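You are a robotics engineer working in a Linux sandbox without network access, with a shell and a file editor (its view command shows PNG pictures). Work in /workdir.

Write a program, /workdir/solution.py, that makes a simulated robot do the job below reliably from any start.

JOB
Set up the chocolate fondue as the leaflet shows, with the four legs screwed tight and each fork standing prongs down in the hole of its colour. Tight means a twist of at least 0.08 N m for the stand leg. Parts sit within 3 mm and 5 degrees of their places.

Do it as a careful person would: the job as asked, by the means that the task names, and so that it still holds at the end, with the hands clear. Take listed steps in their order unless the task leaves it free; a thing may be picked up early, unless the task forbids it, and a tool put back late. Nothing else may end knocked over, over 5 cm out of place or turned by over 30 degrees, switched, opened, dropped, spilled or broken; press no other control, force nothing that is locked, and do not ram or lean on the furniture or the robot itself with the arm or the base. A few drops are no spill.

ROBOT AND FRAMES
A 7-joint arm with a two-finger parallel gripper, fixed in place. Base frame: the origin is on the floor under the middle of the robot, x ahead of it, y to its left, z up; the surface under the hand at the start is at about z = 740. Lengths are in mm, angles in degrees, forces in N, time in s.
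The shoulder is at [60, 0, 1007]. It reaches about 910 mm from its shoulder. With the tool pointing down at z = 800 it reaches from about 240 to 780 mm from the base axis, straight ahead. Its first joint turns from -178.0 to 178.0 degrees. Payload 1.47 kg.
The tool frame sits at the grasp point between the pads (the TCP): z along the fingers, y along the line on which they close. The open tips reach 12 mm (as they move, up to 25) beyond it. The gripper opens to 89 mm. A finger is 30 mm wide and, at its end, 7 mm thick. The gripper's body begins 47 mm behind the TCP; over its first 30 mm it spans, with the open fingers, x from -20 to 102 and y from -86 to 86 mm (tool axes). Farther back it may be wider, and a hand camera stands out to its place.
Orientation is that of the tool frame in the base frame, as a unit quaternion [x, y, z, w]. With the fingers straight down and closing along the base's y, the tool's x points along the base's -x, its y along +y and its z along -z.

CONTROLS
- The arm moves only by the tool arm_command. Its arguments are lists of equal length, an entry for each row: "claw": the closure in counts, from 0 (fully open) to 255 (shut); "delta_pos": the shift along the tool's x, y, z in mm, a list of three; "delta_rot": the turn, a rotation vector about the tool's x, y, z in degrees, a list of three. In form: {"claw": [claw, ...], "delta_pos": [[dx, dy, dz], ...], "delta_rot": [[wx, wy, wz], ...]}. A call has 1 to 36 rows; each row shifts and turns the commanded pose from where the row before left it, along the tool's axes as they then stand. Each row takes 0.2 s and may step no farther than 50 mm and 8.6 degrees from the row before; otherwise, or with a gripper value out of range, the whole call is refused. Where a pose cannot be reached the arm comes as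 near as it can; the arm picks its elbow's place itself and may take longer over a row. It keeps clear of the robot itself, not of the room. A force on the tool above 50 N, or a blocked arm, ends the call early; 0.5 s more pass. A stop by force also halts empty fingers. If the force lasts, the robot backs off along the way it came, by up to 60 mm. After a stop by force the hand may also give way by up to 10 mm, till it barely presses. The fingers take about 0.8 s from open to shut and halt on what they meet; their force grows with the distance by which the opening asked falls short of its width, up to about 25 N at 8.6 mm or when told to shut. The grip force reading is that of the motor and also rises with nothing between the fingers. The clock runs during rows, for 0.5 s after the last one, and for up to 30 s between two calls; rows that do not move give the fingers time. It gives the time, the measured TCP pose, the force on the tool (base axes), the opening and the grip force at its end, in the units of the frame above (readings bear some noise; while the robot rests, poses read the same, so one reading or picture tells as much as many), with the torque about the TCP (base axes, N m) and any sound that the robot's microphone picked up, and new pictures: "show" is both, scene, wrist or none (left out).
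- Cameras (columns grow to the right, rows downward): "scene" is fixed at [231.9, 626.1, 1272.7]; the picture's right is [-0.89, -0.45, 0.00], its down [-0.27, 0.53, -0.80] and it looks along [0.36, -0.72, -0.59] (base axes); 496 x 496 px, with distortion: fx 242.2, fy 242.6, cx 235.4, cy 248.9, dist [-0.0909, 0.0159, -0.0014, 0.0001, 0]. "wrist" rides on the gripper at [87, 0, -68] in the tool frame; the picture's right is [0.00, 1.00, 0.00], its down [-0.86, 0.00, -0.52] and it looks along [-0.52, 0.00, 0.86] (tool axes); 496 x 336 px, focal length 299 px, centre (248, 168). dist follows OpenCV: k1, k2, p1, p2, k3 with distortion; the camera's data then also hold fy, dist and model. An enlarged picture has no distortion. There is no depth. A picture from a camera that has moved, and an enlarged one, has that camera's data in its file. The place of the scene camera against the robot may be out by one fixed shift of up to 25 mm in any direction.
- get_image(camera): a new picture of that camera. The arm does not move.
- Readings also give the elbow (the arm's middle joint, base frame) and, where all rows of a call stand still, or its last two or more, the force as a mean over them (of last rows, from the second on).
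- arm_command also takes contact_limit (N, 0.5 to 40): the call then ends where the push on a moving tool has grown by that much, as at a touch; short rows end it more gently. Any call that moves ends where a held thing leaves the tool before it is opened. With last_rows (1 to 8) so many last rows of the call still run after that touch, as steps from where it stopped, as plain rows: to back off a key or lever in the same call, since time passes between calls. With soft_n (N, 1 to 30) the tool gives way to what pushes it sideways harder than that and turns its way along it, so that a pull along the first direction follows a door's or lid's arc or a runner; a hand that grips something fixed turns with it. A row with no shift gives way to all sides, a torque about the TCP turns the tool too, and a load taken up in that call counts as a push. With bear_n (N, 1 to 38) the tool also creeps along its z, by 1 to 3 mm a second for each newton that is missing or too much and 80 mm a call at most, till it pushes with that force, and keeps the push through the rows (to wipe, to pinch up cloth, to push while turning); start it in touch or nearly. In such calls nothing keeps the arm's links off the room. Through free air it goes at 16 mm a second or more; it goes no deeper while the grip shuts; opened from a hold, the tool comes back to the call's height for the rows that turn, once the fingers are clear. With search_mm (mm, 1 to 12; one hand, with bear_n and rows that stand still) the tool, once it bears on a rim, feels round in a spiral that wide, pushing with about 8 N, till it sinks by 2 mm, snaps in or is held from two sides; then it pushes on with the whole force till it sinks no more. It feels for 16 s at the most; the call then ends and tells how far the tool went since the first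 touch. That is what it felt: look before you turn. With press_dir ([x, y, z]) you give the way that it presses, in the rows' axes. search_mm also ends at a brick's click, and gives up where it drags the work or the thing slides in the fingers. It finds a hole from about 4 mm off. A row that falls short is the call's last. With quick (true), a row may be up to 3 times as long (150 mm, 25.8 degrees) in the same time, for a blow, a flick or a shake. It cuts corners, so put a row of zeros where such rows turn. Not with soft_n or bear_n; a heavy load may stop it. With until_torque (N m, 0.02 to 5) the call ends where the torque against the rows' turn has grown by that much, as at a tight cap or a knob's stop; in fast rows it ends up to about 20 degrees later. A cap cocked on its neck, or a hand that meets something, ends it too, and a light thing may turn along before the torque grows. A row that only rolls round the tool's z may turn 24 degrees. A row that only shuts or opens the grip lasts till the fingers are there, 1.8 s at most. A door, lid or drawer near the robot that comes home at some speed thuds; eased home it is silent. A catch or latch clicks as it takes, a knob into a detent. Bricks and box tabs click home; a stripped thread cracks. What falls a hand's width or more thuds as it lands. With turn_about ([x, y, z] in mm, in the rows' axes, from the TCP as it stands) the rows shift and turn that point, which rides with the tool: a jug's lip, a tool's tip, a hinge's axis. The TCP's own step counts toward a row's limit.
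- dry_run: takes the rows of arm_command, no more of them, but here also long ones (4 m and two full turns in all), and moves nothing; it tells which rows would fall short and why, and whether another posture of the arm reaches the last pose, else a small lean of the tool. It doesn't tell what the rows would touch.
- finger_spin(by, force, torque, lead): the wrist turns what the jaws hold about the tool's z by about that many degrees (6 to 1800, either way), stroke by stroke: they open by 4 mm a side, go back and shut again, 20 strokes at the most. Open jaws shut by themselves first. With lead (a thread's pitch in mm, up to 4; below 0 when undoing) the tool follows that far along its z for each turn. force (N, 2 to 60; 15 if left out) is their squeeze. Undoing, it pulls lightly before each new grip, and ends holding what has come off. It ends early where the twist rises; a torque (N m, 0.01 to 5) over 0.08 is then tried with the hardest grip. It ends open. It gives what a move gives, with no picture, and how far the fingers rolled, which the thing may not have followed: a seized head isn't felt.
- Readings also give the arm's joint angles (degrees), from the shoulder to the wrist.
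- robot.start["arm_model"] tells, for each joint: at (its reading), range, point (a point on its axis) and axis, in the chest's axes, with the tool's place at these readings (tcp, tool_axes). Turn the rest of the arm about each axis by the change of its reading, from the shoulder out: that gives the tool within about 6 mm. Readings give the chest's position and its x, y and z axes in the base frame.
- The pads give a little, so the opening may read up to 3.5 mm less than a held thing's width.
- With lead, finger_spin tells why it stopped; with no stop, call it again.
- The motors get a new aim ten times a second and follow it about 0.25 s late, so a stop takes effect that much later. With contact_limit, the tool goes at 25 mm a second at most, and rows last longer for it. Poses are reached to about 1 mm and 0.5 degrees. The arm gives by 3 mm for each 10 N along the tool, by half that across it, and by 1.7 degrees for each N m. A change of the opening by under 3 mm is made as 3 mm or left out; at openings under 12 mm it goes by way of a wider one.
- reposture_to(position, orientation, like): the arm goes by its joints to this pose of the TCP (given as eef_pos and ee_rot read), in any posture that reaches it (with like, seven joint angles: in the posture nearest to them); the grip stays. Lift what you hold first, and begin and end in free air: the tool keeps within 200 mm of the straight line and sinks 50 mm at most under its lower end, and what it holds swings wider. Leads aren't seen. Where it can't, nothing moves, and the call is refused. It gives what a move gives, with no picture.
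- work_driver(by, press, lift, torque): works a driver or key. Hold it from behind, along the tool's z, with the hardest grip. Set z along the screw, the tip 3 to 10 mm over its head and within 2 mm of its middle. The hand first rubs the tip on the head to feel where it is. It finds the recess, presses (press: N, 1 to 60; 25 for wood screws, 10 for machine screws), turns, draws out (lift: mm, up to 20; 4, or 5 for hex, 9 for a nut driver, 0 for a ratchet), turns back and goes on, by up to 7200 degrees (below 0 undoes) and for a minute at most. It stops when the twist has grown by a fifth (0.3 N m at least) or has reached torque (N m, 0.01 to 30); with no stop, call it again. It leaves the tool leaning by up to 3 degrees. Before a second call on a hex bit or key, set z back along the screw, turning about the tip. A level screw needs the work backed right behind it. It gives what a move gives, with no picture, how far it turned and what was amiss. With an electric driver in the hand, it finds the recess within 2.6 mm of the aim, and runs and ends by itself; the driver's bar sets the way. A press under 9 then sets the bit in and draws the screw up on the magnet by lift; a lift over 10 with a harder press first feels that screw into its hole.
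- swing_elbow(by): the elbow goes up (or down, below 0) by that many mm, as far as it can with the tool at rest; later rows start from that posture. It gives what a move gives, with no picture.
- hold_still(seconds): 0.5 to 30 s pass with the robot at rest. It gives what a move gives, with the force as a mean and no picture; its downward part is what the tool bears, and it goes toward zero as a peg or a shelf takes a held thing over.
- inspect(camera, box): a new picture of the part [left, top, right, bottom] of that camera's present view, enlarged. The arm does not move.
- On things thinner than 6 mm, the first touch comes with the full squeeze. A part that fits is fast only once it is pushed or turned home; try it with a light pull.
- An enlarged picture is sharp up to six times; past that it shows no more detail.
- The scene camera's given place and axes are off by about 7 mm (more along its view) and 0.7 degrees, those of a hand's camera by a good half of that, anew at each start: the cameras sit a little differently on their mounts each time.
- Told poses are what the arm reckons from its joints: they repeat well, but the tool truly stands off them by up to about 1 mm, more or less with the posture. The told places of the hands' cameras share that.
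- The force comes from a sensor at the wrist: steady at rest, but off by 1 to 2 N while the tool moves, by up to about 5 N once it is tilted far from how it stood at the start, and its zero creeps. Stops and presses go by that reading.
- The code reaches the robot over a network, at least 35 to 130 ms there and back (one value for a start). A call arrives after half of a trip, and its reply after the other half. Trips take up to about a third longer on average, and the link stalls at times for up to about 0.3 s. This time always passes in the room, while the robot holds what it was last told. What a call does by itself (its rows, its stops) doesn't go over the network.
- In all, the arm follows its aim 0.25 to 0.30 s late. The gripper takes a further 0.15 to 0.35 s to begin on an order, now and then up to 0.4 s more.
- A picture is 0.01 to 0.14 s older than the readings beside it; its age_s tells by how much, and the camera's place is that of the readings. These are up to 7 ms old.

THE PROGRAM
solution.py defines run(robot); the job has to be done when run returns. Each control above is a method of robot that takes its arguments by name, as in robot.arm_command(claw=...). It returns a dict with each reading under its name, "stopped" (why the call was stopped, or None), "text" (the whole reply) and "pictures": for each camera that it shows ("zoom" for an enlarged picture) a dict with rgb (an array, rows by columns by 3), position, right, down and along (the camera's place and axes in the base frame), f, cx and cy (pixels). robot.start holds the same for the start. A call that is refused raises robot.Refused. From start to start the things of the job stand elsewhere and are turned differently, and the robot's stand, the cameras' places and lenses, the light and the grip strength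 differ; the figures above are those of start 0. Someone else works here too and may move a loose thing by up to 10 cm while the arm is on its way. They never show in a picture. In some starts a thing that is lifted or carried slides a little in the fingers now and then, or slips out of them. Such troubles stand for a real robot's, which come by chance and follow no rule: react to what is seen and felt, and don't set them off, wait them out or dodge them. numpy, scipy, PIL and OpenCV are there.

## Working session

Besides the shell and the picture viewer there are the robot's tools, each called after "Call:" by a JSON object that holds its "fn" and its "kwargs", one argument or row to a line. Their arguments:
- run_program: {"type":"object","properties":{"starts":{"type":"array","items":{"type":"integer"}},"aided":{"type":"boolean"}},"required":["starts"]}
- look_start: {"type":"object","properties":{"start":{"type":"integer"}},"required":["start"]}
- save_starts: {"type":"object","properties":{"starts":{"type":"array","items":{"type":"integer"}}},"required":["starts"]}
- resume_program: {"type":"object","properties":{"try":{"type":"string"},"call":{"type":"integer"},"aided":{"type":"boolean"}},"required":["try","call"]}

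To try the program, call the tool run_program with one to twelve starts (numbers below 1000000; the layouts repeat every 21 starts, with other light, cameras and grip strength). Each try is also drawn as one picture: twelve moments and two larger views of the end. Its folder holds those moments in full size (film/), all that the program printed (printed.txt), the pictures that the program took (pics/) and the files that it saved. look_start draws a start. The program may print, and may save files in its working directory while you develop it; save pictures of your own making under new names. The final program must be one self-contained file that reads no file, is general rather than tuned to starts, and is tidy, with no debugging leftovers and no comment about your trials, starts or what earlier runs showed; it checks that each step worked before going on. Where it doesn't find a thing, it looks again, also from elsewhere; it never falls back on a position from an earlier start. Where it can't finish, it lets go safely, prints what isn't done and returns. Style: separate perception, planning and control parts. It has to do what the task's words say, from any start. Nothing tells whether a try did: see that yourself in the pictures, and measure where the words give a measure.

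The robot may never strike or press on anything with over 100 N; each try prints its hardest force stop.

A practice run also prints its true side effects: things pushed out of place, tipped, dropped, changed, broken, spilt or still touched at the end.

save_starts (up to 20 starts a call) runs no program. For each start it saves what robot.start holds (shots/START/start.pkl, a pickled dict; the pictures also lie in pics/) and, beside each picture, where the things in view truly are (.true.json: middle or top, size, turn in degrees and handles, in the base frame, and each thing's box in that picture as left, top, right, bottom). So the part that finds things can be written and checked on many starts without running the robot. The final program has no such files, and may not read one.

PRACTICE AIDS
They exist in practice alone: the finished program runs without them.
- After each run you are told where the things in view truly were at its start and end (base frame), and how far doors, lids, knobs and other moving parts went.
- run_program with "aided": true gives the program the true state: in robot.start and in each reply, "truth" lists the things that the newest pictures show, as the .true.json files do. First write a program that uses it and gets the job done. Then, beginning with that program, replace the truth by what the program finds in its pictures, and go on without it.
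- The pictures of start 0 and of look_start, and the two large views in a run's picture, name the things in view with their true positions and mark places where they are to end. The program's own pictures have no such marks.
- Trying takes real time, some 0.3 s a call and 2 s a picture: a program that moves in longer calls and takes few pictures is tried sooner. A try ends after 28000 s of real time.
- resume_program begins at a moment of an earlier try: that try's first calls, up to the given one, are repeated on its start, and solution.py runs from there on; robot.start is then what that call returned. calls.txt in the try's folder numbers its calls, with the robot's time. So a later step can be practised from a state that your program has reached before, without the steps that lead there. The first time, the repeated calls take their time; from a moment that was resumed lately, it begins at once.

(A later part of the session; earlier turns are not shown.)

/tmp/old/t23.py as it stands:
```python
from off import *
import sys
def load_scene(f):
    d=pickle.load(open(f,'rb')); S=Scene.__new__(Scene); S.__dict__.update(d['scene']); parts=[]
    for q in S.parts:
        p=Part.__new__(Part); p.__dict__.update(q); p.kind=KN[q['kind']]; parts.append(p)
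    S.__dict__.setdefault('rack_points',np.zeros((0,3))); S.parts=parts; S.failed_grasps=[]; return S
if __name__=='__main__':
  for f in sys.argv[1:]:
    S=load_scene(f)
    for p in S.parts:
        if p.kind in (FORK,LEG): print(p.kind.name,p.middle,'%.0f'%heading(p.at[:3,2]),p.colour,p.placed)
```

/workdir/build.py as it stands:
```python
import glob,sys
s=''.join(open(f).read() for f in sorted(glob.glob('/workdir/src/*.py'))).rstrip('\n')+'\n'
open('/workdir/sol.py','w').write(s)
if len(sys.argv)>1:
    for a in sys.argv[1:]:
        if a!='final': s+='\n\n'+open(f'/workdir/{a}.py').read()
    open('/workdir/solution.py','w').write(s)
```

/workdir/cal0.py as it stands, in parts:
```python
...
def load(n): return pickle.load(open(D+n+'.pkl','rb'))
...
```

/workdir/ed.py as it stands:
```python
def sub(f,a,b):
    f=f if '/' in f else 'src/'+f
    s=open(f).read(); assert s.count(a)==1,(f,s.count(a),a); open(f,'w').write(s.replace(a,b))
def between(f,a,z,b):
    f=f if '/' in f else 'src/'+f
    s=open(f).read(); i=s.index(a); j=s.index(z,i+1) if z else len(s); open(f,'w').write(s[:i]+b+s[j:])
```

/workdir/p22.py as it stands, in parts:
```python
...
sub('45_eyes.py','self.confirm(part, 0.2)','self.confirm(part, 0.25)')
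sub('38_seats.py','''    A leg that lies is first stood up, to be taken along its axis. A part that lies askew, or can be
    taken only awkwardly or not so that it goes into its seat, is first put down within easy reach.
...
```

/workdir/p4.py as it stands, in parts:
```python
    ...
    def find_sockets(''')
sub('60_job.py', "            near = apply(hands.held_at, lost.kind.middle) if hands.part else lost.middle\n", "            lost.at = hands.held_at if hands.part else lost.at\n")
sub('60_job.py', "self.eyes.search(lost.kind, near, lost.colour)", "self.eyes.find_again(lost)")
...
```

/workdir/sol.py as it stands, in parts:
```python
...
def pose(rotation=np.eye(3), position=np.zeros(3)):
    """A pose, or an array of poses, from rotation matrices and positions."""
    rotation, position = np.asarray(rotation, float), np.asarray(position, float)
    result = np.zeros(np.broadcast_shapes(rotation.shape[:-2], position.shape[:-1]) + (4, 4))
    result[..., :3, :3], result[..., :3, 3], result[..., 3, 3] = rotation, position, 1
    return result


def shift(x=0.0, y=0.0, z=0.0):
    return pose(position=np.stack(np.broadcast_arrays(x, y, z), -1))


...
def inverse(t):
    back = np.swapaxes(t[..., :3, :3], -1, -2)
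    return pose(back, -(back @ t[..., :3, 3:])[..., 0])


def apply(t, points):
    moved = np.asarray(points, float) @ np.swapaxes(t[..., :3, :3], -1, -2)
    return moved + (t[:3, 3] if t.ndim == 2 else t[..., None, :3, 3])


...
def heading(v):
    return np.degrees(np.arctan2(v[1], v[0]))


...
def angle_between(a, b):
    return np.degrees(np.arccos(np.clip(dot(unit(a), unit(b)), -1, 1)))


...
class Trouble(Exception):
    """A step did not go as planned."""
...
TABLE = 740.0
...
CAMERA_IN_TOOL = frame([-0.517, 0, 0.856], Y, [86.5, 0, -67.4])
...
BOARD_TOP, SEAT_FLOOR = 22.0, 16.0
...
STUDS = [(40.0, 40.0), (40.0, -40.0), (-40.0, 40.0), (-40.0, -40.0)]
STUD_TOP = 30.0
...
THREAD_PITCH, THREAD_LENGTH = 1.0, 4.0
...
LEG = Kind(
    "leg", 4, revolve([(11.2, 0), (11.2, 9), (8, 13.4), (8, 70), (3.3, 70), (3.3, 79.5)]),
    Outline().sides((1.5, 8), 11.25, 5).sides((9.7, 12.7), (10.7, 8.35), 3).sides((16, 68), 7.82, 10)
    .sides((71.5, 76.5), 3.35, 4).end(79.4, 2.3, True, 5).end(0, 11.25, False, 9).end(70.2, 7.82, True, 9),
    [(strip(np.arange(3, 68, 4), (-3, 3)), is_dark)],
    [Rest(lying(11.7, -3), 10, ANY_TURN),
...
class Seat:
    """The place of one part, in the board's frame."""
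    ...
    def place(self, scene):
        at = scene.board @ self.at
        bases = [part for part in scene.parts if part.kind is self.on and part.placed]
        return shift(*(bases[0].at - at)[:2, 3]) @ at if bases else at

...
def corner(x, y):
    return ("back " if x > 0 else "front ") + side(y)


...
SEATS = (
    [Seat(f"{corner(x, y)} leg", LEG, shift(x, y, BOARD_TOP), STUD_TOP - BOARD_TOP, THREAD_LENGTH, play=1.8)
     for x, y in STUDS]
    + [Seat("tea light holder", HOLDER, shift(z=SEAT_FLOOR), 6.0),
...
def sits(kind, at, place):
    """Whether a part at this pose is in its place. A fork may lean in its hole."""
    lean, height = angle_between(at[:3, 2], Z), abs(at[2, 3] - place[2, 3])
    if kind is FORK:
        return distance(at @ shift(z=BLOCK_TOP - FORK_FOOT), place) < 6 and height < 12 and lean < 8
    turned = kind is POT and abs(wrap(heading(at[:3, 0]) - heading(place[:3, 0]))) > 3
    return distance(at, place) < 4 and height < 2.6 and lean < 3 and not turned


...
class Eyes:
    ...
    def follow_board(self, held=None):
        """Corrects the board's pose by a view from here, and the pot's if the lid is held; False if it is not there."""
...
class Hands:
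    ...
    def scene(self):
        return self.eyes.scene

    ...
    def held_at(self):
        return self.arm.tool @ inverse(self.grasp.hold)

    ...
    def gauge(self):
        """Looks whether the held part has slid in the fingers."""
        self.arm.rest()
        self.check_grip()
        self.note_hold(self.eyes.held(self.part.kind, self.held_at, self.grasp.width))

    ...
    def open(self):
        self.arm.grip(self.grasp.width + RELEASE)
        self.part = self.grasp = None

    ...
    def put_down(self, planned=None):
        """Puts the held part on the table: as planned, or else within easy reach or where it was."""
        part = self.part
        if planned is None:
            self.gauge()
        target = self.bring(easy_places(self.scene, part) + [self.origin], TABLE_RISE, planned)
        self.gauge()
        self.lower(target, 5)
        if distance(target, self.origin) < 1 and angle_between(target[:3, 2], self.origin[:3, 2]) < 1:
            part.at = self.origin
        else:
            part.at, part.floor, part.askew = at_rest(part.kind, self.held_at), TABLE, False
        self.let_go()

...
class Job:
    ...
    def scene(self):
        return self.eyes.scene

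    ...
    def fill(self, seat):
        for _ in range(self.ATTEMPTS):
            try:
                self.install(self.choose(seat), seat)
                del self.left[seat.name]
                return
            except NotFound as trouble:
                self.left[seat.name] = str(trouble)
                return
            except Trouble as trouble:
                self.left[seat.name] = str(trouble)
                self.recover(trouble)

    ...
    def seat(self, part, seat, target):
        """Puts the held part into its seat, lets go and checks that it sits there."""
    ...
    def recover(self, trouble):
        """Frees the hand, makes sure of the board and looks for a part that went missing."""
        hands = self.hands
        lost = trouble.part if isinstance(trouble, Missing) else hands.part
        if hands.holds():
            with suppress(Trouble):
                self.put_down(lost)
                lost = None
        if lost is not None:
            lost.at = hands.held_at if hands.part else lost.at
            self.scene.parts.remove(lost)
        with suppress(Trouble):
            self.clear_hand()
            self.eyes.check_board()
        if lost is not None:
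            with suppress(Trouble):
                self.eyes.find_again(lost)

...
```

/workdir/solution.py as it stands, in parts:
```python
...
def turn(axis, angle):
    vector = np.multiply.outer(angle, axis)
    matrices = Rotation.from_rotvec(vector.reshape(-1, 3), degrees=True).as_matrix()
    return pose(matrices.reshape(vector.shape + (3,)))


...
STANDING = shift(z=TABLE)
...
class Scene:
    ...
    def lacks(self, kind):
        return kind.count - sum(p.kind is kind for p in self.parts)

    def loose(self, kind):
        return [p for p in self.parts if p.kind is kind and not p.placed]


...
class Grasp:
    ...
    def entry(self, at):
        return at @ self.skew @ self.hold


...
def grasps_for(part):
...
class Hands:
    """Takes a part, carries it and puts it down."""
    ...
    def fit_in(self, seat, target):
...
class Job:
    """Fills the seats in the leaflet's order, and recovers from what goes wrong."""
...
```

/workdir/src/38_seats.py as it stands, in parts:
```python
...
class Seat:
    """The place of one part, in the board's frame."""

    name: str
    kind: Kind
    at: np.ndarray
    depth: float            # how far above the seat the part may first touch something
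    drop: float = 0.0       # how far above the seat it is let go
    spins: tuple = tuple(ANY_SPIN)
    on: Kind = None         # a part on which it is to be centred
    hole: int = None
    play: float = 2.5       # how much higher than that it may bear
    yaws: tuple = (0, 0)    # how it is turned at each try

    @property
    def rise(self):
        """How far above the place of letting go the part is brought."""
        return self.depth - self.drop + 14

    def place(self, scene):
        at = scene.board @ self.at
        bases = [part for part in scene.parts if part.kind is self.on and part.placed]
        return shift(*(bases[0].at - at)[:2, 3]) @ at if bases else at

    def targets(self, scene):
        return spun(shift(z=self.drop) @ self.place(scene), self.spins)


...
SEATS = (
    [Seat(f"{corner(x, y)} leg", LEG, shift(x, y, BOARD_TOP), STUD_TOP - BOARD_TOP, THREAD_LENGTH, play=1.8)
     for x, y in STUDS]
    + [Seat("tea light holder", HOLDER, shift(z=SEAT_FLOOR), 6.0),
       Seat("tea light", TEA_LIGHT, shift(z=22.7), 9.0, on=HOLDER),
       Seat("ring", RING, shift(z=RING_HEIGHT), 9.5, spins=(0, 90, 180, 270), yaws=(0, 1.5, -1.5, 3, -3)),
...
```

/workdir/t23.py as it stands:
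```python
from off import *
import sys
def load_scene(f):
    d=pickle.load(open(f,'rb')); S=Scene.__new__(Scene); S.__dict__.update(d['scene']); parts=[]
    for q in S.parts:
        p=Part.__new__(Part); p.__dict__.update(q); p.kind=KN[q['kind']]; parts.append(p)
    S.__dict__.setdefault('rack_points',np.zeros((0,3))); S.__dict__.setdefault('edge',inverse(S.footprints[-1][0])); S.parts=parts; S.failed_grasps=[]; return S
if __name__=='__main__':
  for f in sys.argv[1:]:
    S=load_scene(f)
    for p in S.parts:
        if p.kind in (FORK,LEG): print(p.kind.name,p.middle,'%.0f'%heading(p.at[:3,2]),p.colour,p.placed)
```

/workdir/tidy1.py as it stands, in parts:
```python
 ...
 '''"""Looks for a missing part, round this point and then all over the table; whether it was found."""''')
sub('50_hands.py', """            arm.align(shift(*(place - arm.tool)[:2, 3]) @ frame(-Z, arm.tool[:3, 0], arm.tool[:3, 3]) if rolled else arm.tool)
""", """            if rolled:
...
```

View /workdir/v/a.png

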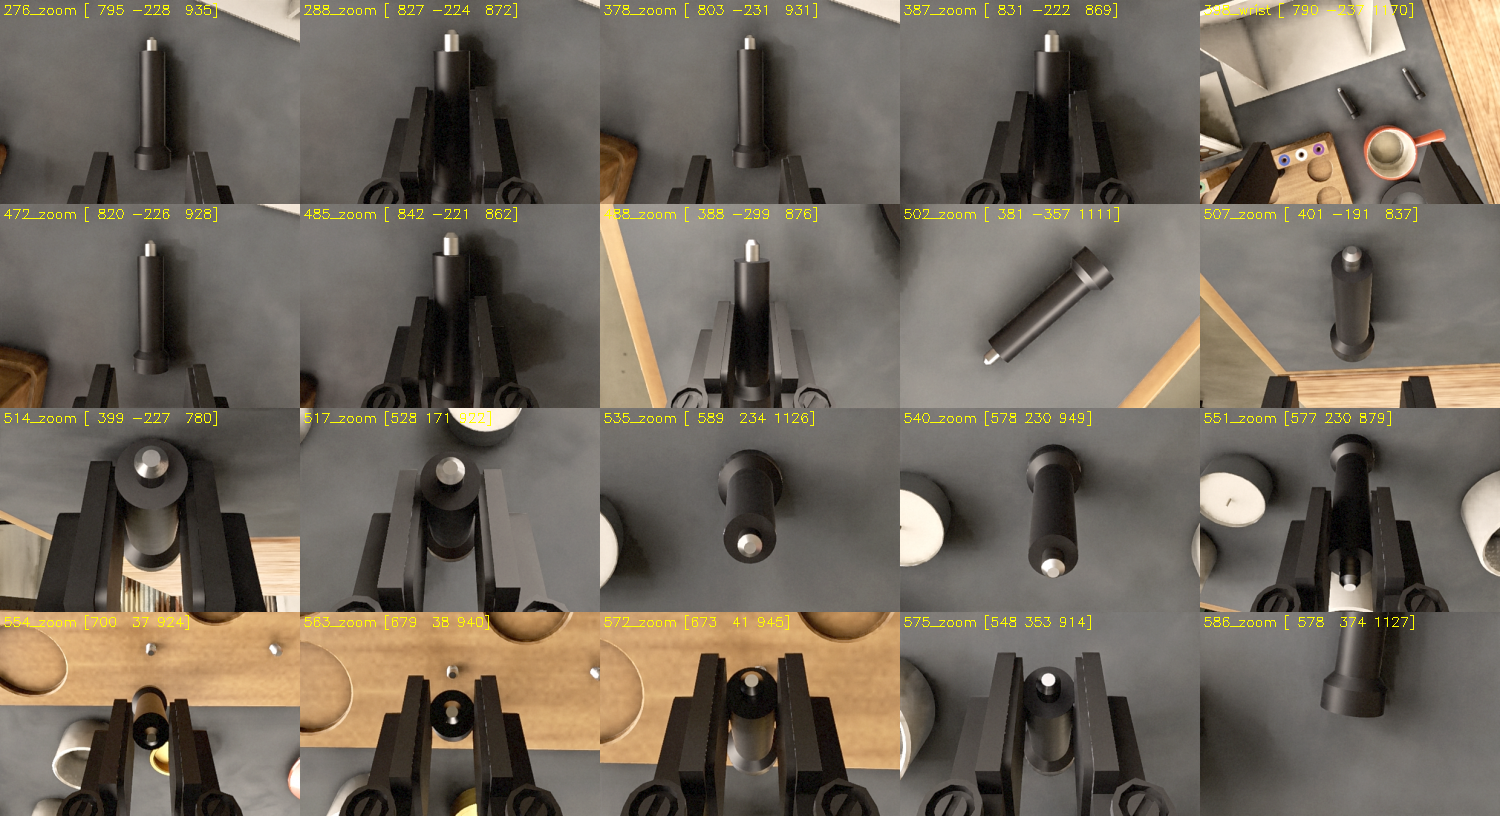

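```bash
cd /workdir && cat > t83.py <<'E'
from t72 import *
run='runs/030_start181'
def cam(k):
    j=json.load(open(glob.glob(f'{run}/pics/{k:03d}_*.json')[0]))
    return pose(Rotation.from_matrix(np.column_stack([j[k] for k in ('right','down','along')])).as_matrix(),j['position'])
c=cam(551); t=c@inverse(CAMERA_IN_TOOL); print(t[:3,3],t[:3,2])
c0=cam(0) if 0 else None
CT=CAMERA_IN_TOOL.copy(); CT[2,3]-=t[2,3]-812
for k in (288,387,485,514):
    t=cam(k)@inverse(CT); tips=apply(t,np.array([[x,y,25.] for x in (-15,0,15) for y in (-8,8)]))
    print(k,t[:3,3],'z',t[:3,2],'y',t[:3,1],'tips',tips[:,2]-TABLE)
E
python3 t83.py; grep -h "plan leg.*table" runs/028_*/log.txt | cut -c13-60 | awk '{print $4,$5,$6,$7,$8,$9}' | sort | uniq -c | sort -rn | head -30
```

```text
[498.2  194.58 812.02] [-0.    0.01 -1.  ]
288 [ 786.08 -248.72  772.78] z [ 0.46  0.06 -0.89] y [ 0.32 -0.94  0.1 ] tips [ 3.02  4.69  9.77 11.44 16.52 18.19]
387 [ 782.79 -238.76  772.02] z [ 0.39  0.13 -0.91] y [ 0.32 -0.95  0.  ] tips [ 3.04  3.1   9.2   9.25 15.35 15.41]
485 [ 782.21 -234.39  770.41] z [ 0.3   0.08 -0.95] y [ 0.23 -0.97 -0.01] tips [ 2.02  1.91  6.73  6.62 11.45 11.34]
514 [ 384.54 -335.26  770.45] z [-0.07 -0.54 -0.84] y [ 0.99 -0.13 -0.  ] tips [17.73 17.67  9.54  9.48  1.35  1.28]
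     11 w16 h46 ln30 sk0 cam+1 tilt60
      9 w16 h49 ln20 sk0 cam+1 tilt70
      8 w16 h44 ln50 sk0 cam-1 tilt40
      6 w16 h62 ln10 sk0 cam+1 tilt80
      4 w16 h53 ln30 sk0 cam+1 tilt60
      3 w16 h63 ln-30 sk0 cam+1 tilt27
      3 w16 h43 ln-30 sk0 cam+1 tilt28
      2 w16 h57 ln20 sk0 cam+1 tilt70
      2 w16 h55 ln-10 sk0 cam+1 tilt7
      2 w16 h52 ln40 sk0 cam-1 tilt50
      2 w16 h47 ln20 sk0 cam+1 tilt70
      2 w16 h44 ln40 sk0 cam-1 tilt50
      2 w16 h25 ln30 sk0 cam+1 tilt60
      1 w79 h39 ln0 sk0 cam+1 tilt2
      1 w16 h63 ln0 sk0 cam-1 tilt2
      1 w16 h62 ln-20 sk0 cam+1 tilt19
      1 w16 h60 ln-20 sk0 cam-1 tilt17
      1 w16 h57 ln-20 sk0 cam+1 tilt17
      1 w16 h55 ln0 sk0 cam-1 tilt6
      1 w16 h55 ln0 sk0 cam+1 tilt2
      1 w16 h55 ln-10 sk0 cam-1 tilt7
      1 w16 h54 ln10 sk0 cam+1 tilt80
      1 w16 h53 ln30 sk0 cam-1 tilt60
      1 w16 h51 ln40 sk-35 cam-1 tilt50
      1 w16 h49 ln20 sk0 cam-1 tilt22
      1 w16 h45 ln30 sk0 cam+1 tilt60
      1 w16 h44 ln-30 sk0 cam+1 tilt27
      1 w16 h42 ln-18 sk-1 cam+1 tilt17
      1 w16 h37 ln-10 sk0 cam-1 tilt7
      1 w16 h23 ln50 sk0 cam-1 tilt40
```

```bash
cd /workdir && cp -r src src_v2 && cat > p23.py <<'E'
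from ed import *
sub('60_job.py','''            lost.at = hands.held_at if hands.part else lost.at
            self.scene.parts.remove(lost)
''','''            if hands.part:
                lost.at = hands.held_at
                self.scene.failed_grasps.append(hands.origin @ hands.grasp.hold)
            self.scene.parts.remove(lost)
''')
sub('60_job.py','''                self.left[seat.name] = str(trouble)
                self.recover(trouble)
''','''                print(f"Setback with the {seat.name}: {trouble}")
                self.left[seat.name] = str(trouble)
                self.recover(trouble)
''')
sub('50_hands.py','''            self.gauge()
            if not self.eyes.follow_board(self.part):
''','''            self.gauge()
            if seat.kind is LEG and angle_between(self.held_at[:3, 2], -arm.tool[:3, 2]) > 3:
                raise Trouble("the leg has swung in the fingers")
            if not self.eyes.follow_board(self.part):
''')
sub('38_seats.py','''    [Seat(f"{corner(x, y)} leg", LEG, shift(x, y, BOARD_TOP), STUD_TOP - BOARD_TOP, THREAD_LENGTH, play=1.8)
     for x, y in STUDS]''','''    [Seat(f"{corner(x, y)} leg", LEG, shift(x, y, BOARD_TOP), STUD_TOP - BOARD_TOP, THREAD_LENGTH, play=1.8, yaws=(0,))
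     for x, y in STUDS]''')
sub('38_seats.py','heading(place[:3, 0]))) > 3\n','heading(place[:3, 0]))) > 2.2\n')
E
python3 p23.py && python3 build.py && awk 'length>120' sol.py; python3 undefined.py sol.py; grep -n "class Missing" -A8 src/00_base.py; grep -n "def angle_between" -A4 src/00_base.py; diff final_v2.py sol.py
echo; awk '/plan leg .*END/{p=1} p&&/in_hand/{print; p=0}' runs/028_*/log.txt runs/025_start1[25]*/log.txt | sed 's/.*\] \[\([^]]*\)\] .*/\1/' | awk '{a=sqrt($1*$1+$2*$2); printf "%.1f ", a}'
```

```text
unused globals: ['HOLE_NAMES', '_', 'corner']
unused methods: []
136:class Missing(Trouble):
137-    """A part is not where it was last seen."""
138-
139-    def __init__(self, part):
140-        super().__init__(f"the {part.kind.name} is not where it was")
141-        self.part = part
142-
86:def angle_between(a, b):
87-    return np.degrees(np.arccos(np.clip(dot(unit(a), unit(b)), -1, 1)))
88-
89-
90-def wrap(angle, period=360):
2099c2099
<     [Seat(f"{corner(x, y)} leg", LEG, shift(x, y, BOARD_TOP), STUD_TOP - BOARD_TOP, THREAD_LENGTH, play=1.8)
---
>     [Seat(f"{corner(x, y)} leg", LEG, shift(x, y, BOARD_TOP), STUD_TOP - BOARD_TOP, THREAD_LENGTH, play=1.8, yaws=(0,))
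2118c2118
<     turned = kind is POT and abs(wrap(heading(at[:3, 0]) - heading(place[:3, 0]))) > 3
---
>     turned = kind is POT and abs(wrap(heading(at[:3, 0]) - heading(place[:3, 0]))) > 2.2
2718a2719,2720
>             if seat.kind is LEG and angle_between(self.held_at[:3, 2], -arm.tool[:3, 2]) > 3:
>                 raise Trouble("the leg has swung in the fingers")
2848a2851
>                 print(f"Setback with the {seat.name}: {trouble}")
2924c2927,2929
<             lost.at = hands.held_at if hands.part else lost.at
---
>             if hands.part:
>                 lost.at = hands.held_at
>                 self.scene.failed_grasps.append(hands.origin @ hands.grasp.hold)

0.2 0.0 0.4 0.4 0.2 0.0 0.2 0.2 0.2 0.2 0.1 0.2 0.1 0.0 0.4 0.2 0.1 0.5 0.0 0.1 0.1 0.3 0.0 0.2 0.4 0.1 0.6 0.0 0.5 0.2 0.1 0.5 0.2 0.1 0.1 0.3 0.0 0.4 0.2 0.2 0.4 0.2 0.1 0.1 0.3 0.0 0.2 0.0 0.6 0.1 0.5 0.8 0.2 0.3 0.2 0.5 0.2 0.4 0.2 0.5 0.3 0.1 0.1 0.2 0.2 0.0 0.1 0.3 0.5 0.4 0.3 0.5 
```

```bash
cd /workdir && for f in runs/028_*/log.txt runs/025_start1[25]*/log.txt runs/021_*/log.txt; do echo "${f:5:13} board z $(grep ' board \[' $f | head -1 | sed 's/.*board \[ *//' | awk '{print $3}') : $(awk '/plan leg .*END/{p=1} p&&/ lowered /{printf "%s ", $4; p=0}' $f)"; done
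```

```text
028_start156/ board z 739.9 : -0.2 -0.2 -0.2 0.1 -0.0 
028_start157/ board z 739.8 : 0.3 0.7 1.0 0.7 
028_start158/ board z 739.9 : 0.3 0.2 0.2 0.2 
028_start159/ board z 740.3 : 0.0 -0.2 -0.5 -0.1 
028_start160/ board z 739.9 : 0.7 0.3 0.7 1.0 
028_start161/ board z 740.1 : 0.2 -0.1 1.6 0.2 
028_start162/ board z 739.5 : 0.6 0.8 0.6 0.3 
028_start163/ board z 739.9 : 1.3 0.4 0.5 0.5 0.6 
028_start164/ board z 740.3 : -0.5 -0.4 -0.3 -0.2 
028_start165/ board z 739.9 : 0.8 0.3 0.7 -3.3 0.5 
028_start166/ board z 740. : 0.0 -0.1 -0.3 1.2 
028_start167/ board z 740. : 1.0 0.6 1.2 0.5 
025_start123/ board z 740.5 : 0.3 0.7 0.2 -0.6 
025_start124/ board z 740. : 0.7 0.1 0.3 1.0 
025_start152/ board z 739.6 : 0.0 0.5 -0.1 0.2 
025_start153/ board z 739.6 : -0.1 0.1 0.7 0.5 
025_start154/ board z 739. : -0.0 1.2 1.1 1.4 1.0 
021_start108/ board z 739.7 : -0.2 0.1 0.1 2.5 
021_start109/ board z 739.4 : 1.3 1.0 1.1 1.2 
021_start112/ board z 740.2 : -0.6 -1.2 -0.4 -0.4 
021_start113/ board z 739.8 : 0.2 0.2 0.2 0.4 
021_start114/ board z 740.2 : 2.4 -0.5 -0.1 0.5 -0.2 3.0 18.8 
021_start115/ board z 740.2 : 0.1 0.2 -0.1 -0.5 
021_start116/ board z 739.7 : -0.2 0.8 -0.4 1.0 
021_start118/ board z 740. : -0.3 -0.4 -0.4 2.6 
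021_start119/ board z 739.8 : 0.3 0.6 0.3 0.7 
021_start120/ board z 740.2 : -0.4 0.5 -1.6 1.2 
```

```bash
cd /workdir && python3 - <<'E'
from ed import *
sub('38_seats.py','play=1.8, yaws=(0,))','play=2.0, yaws=(0,))')
sub('38_seats.py','yaws: tuple = (0, 0)    # how it is turned at each try','yaws: tuple = (0, 0)    # how it is turned at each try, before it is put down and taken anew')
E
python3 build.py final && awk 'length>120' solution.py; cat > t84.py <<'E'
from t23 import *
from types import SimpleNamespace as NS
S=load_scene('s174.state'); leg=S.loose(LEG)[0]; leg.at=shift(500,0)@STANDING
g=[g for g in grasps_for(leg) if g.cost==0][0]
calls=[]
job=Job.__new__(Job); job.arm=NS(tool=g.entry(leg.at),opening=0.0,grip=lambda o:calls.append('grip'))
job.eyes=NS(scene=S,check_board=lambda:calls.append('board'),find_again=lambda p:calls.append('find'),obstacles=S.obstacles)
job.pilot=NS(rise=lambda p:calls.append('rise')); h=job.hands=Hands(job.arm,job.pilot,job.eyes)
h.part,h.grasp,h.origin=leg,g,leg.at
job.recover(Trouble('x')); print(calls,len(S.failed_grasps),np.allclose(S.failed_grasps[0],g.entry(h.origin)),S.lacks(LEG))
h.part,h.grasp=leg,g; job.arm.opening=16; job.arm.rest=lambda:0
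for swing in (0,5):
    h.grasp=g; job.eyes.held=lambda k,at,w:at@turn(Y,swing); job.eyes.follow_board=lambda p:False
    try: h.fit_in(SEATS[0],SEATS[0].targets(S)[0])
    except Trouble as t: print(swing,t)
E
python3 t84.py; cp solution.py final_v3.py
```

```text
['grip', 'rise', 'board', 'find'] 1 True 1
0 the board is not where it was
5 the leg has swung in the fingers
```

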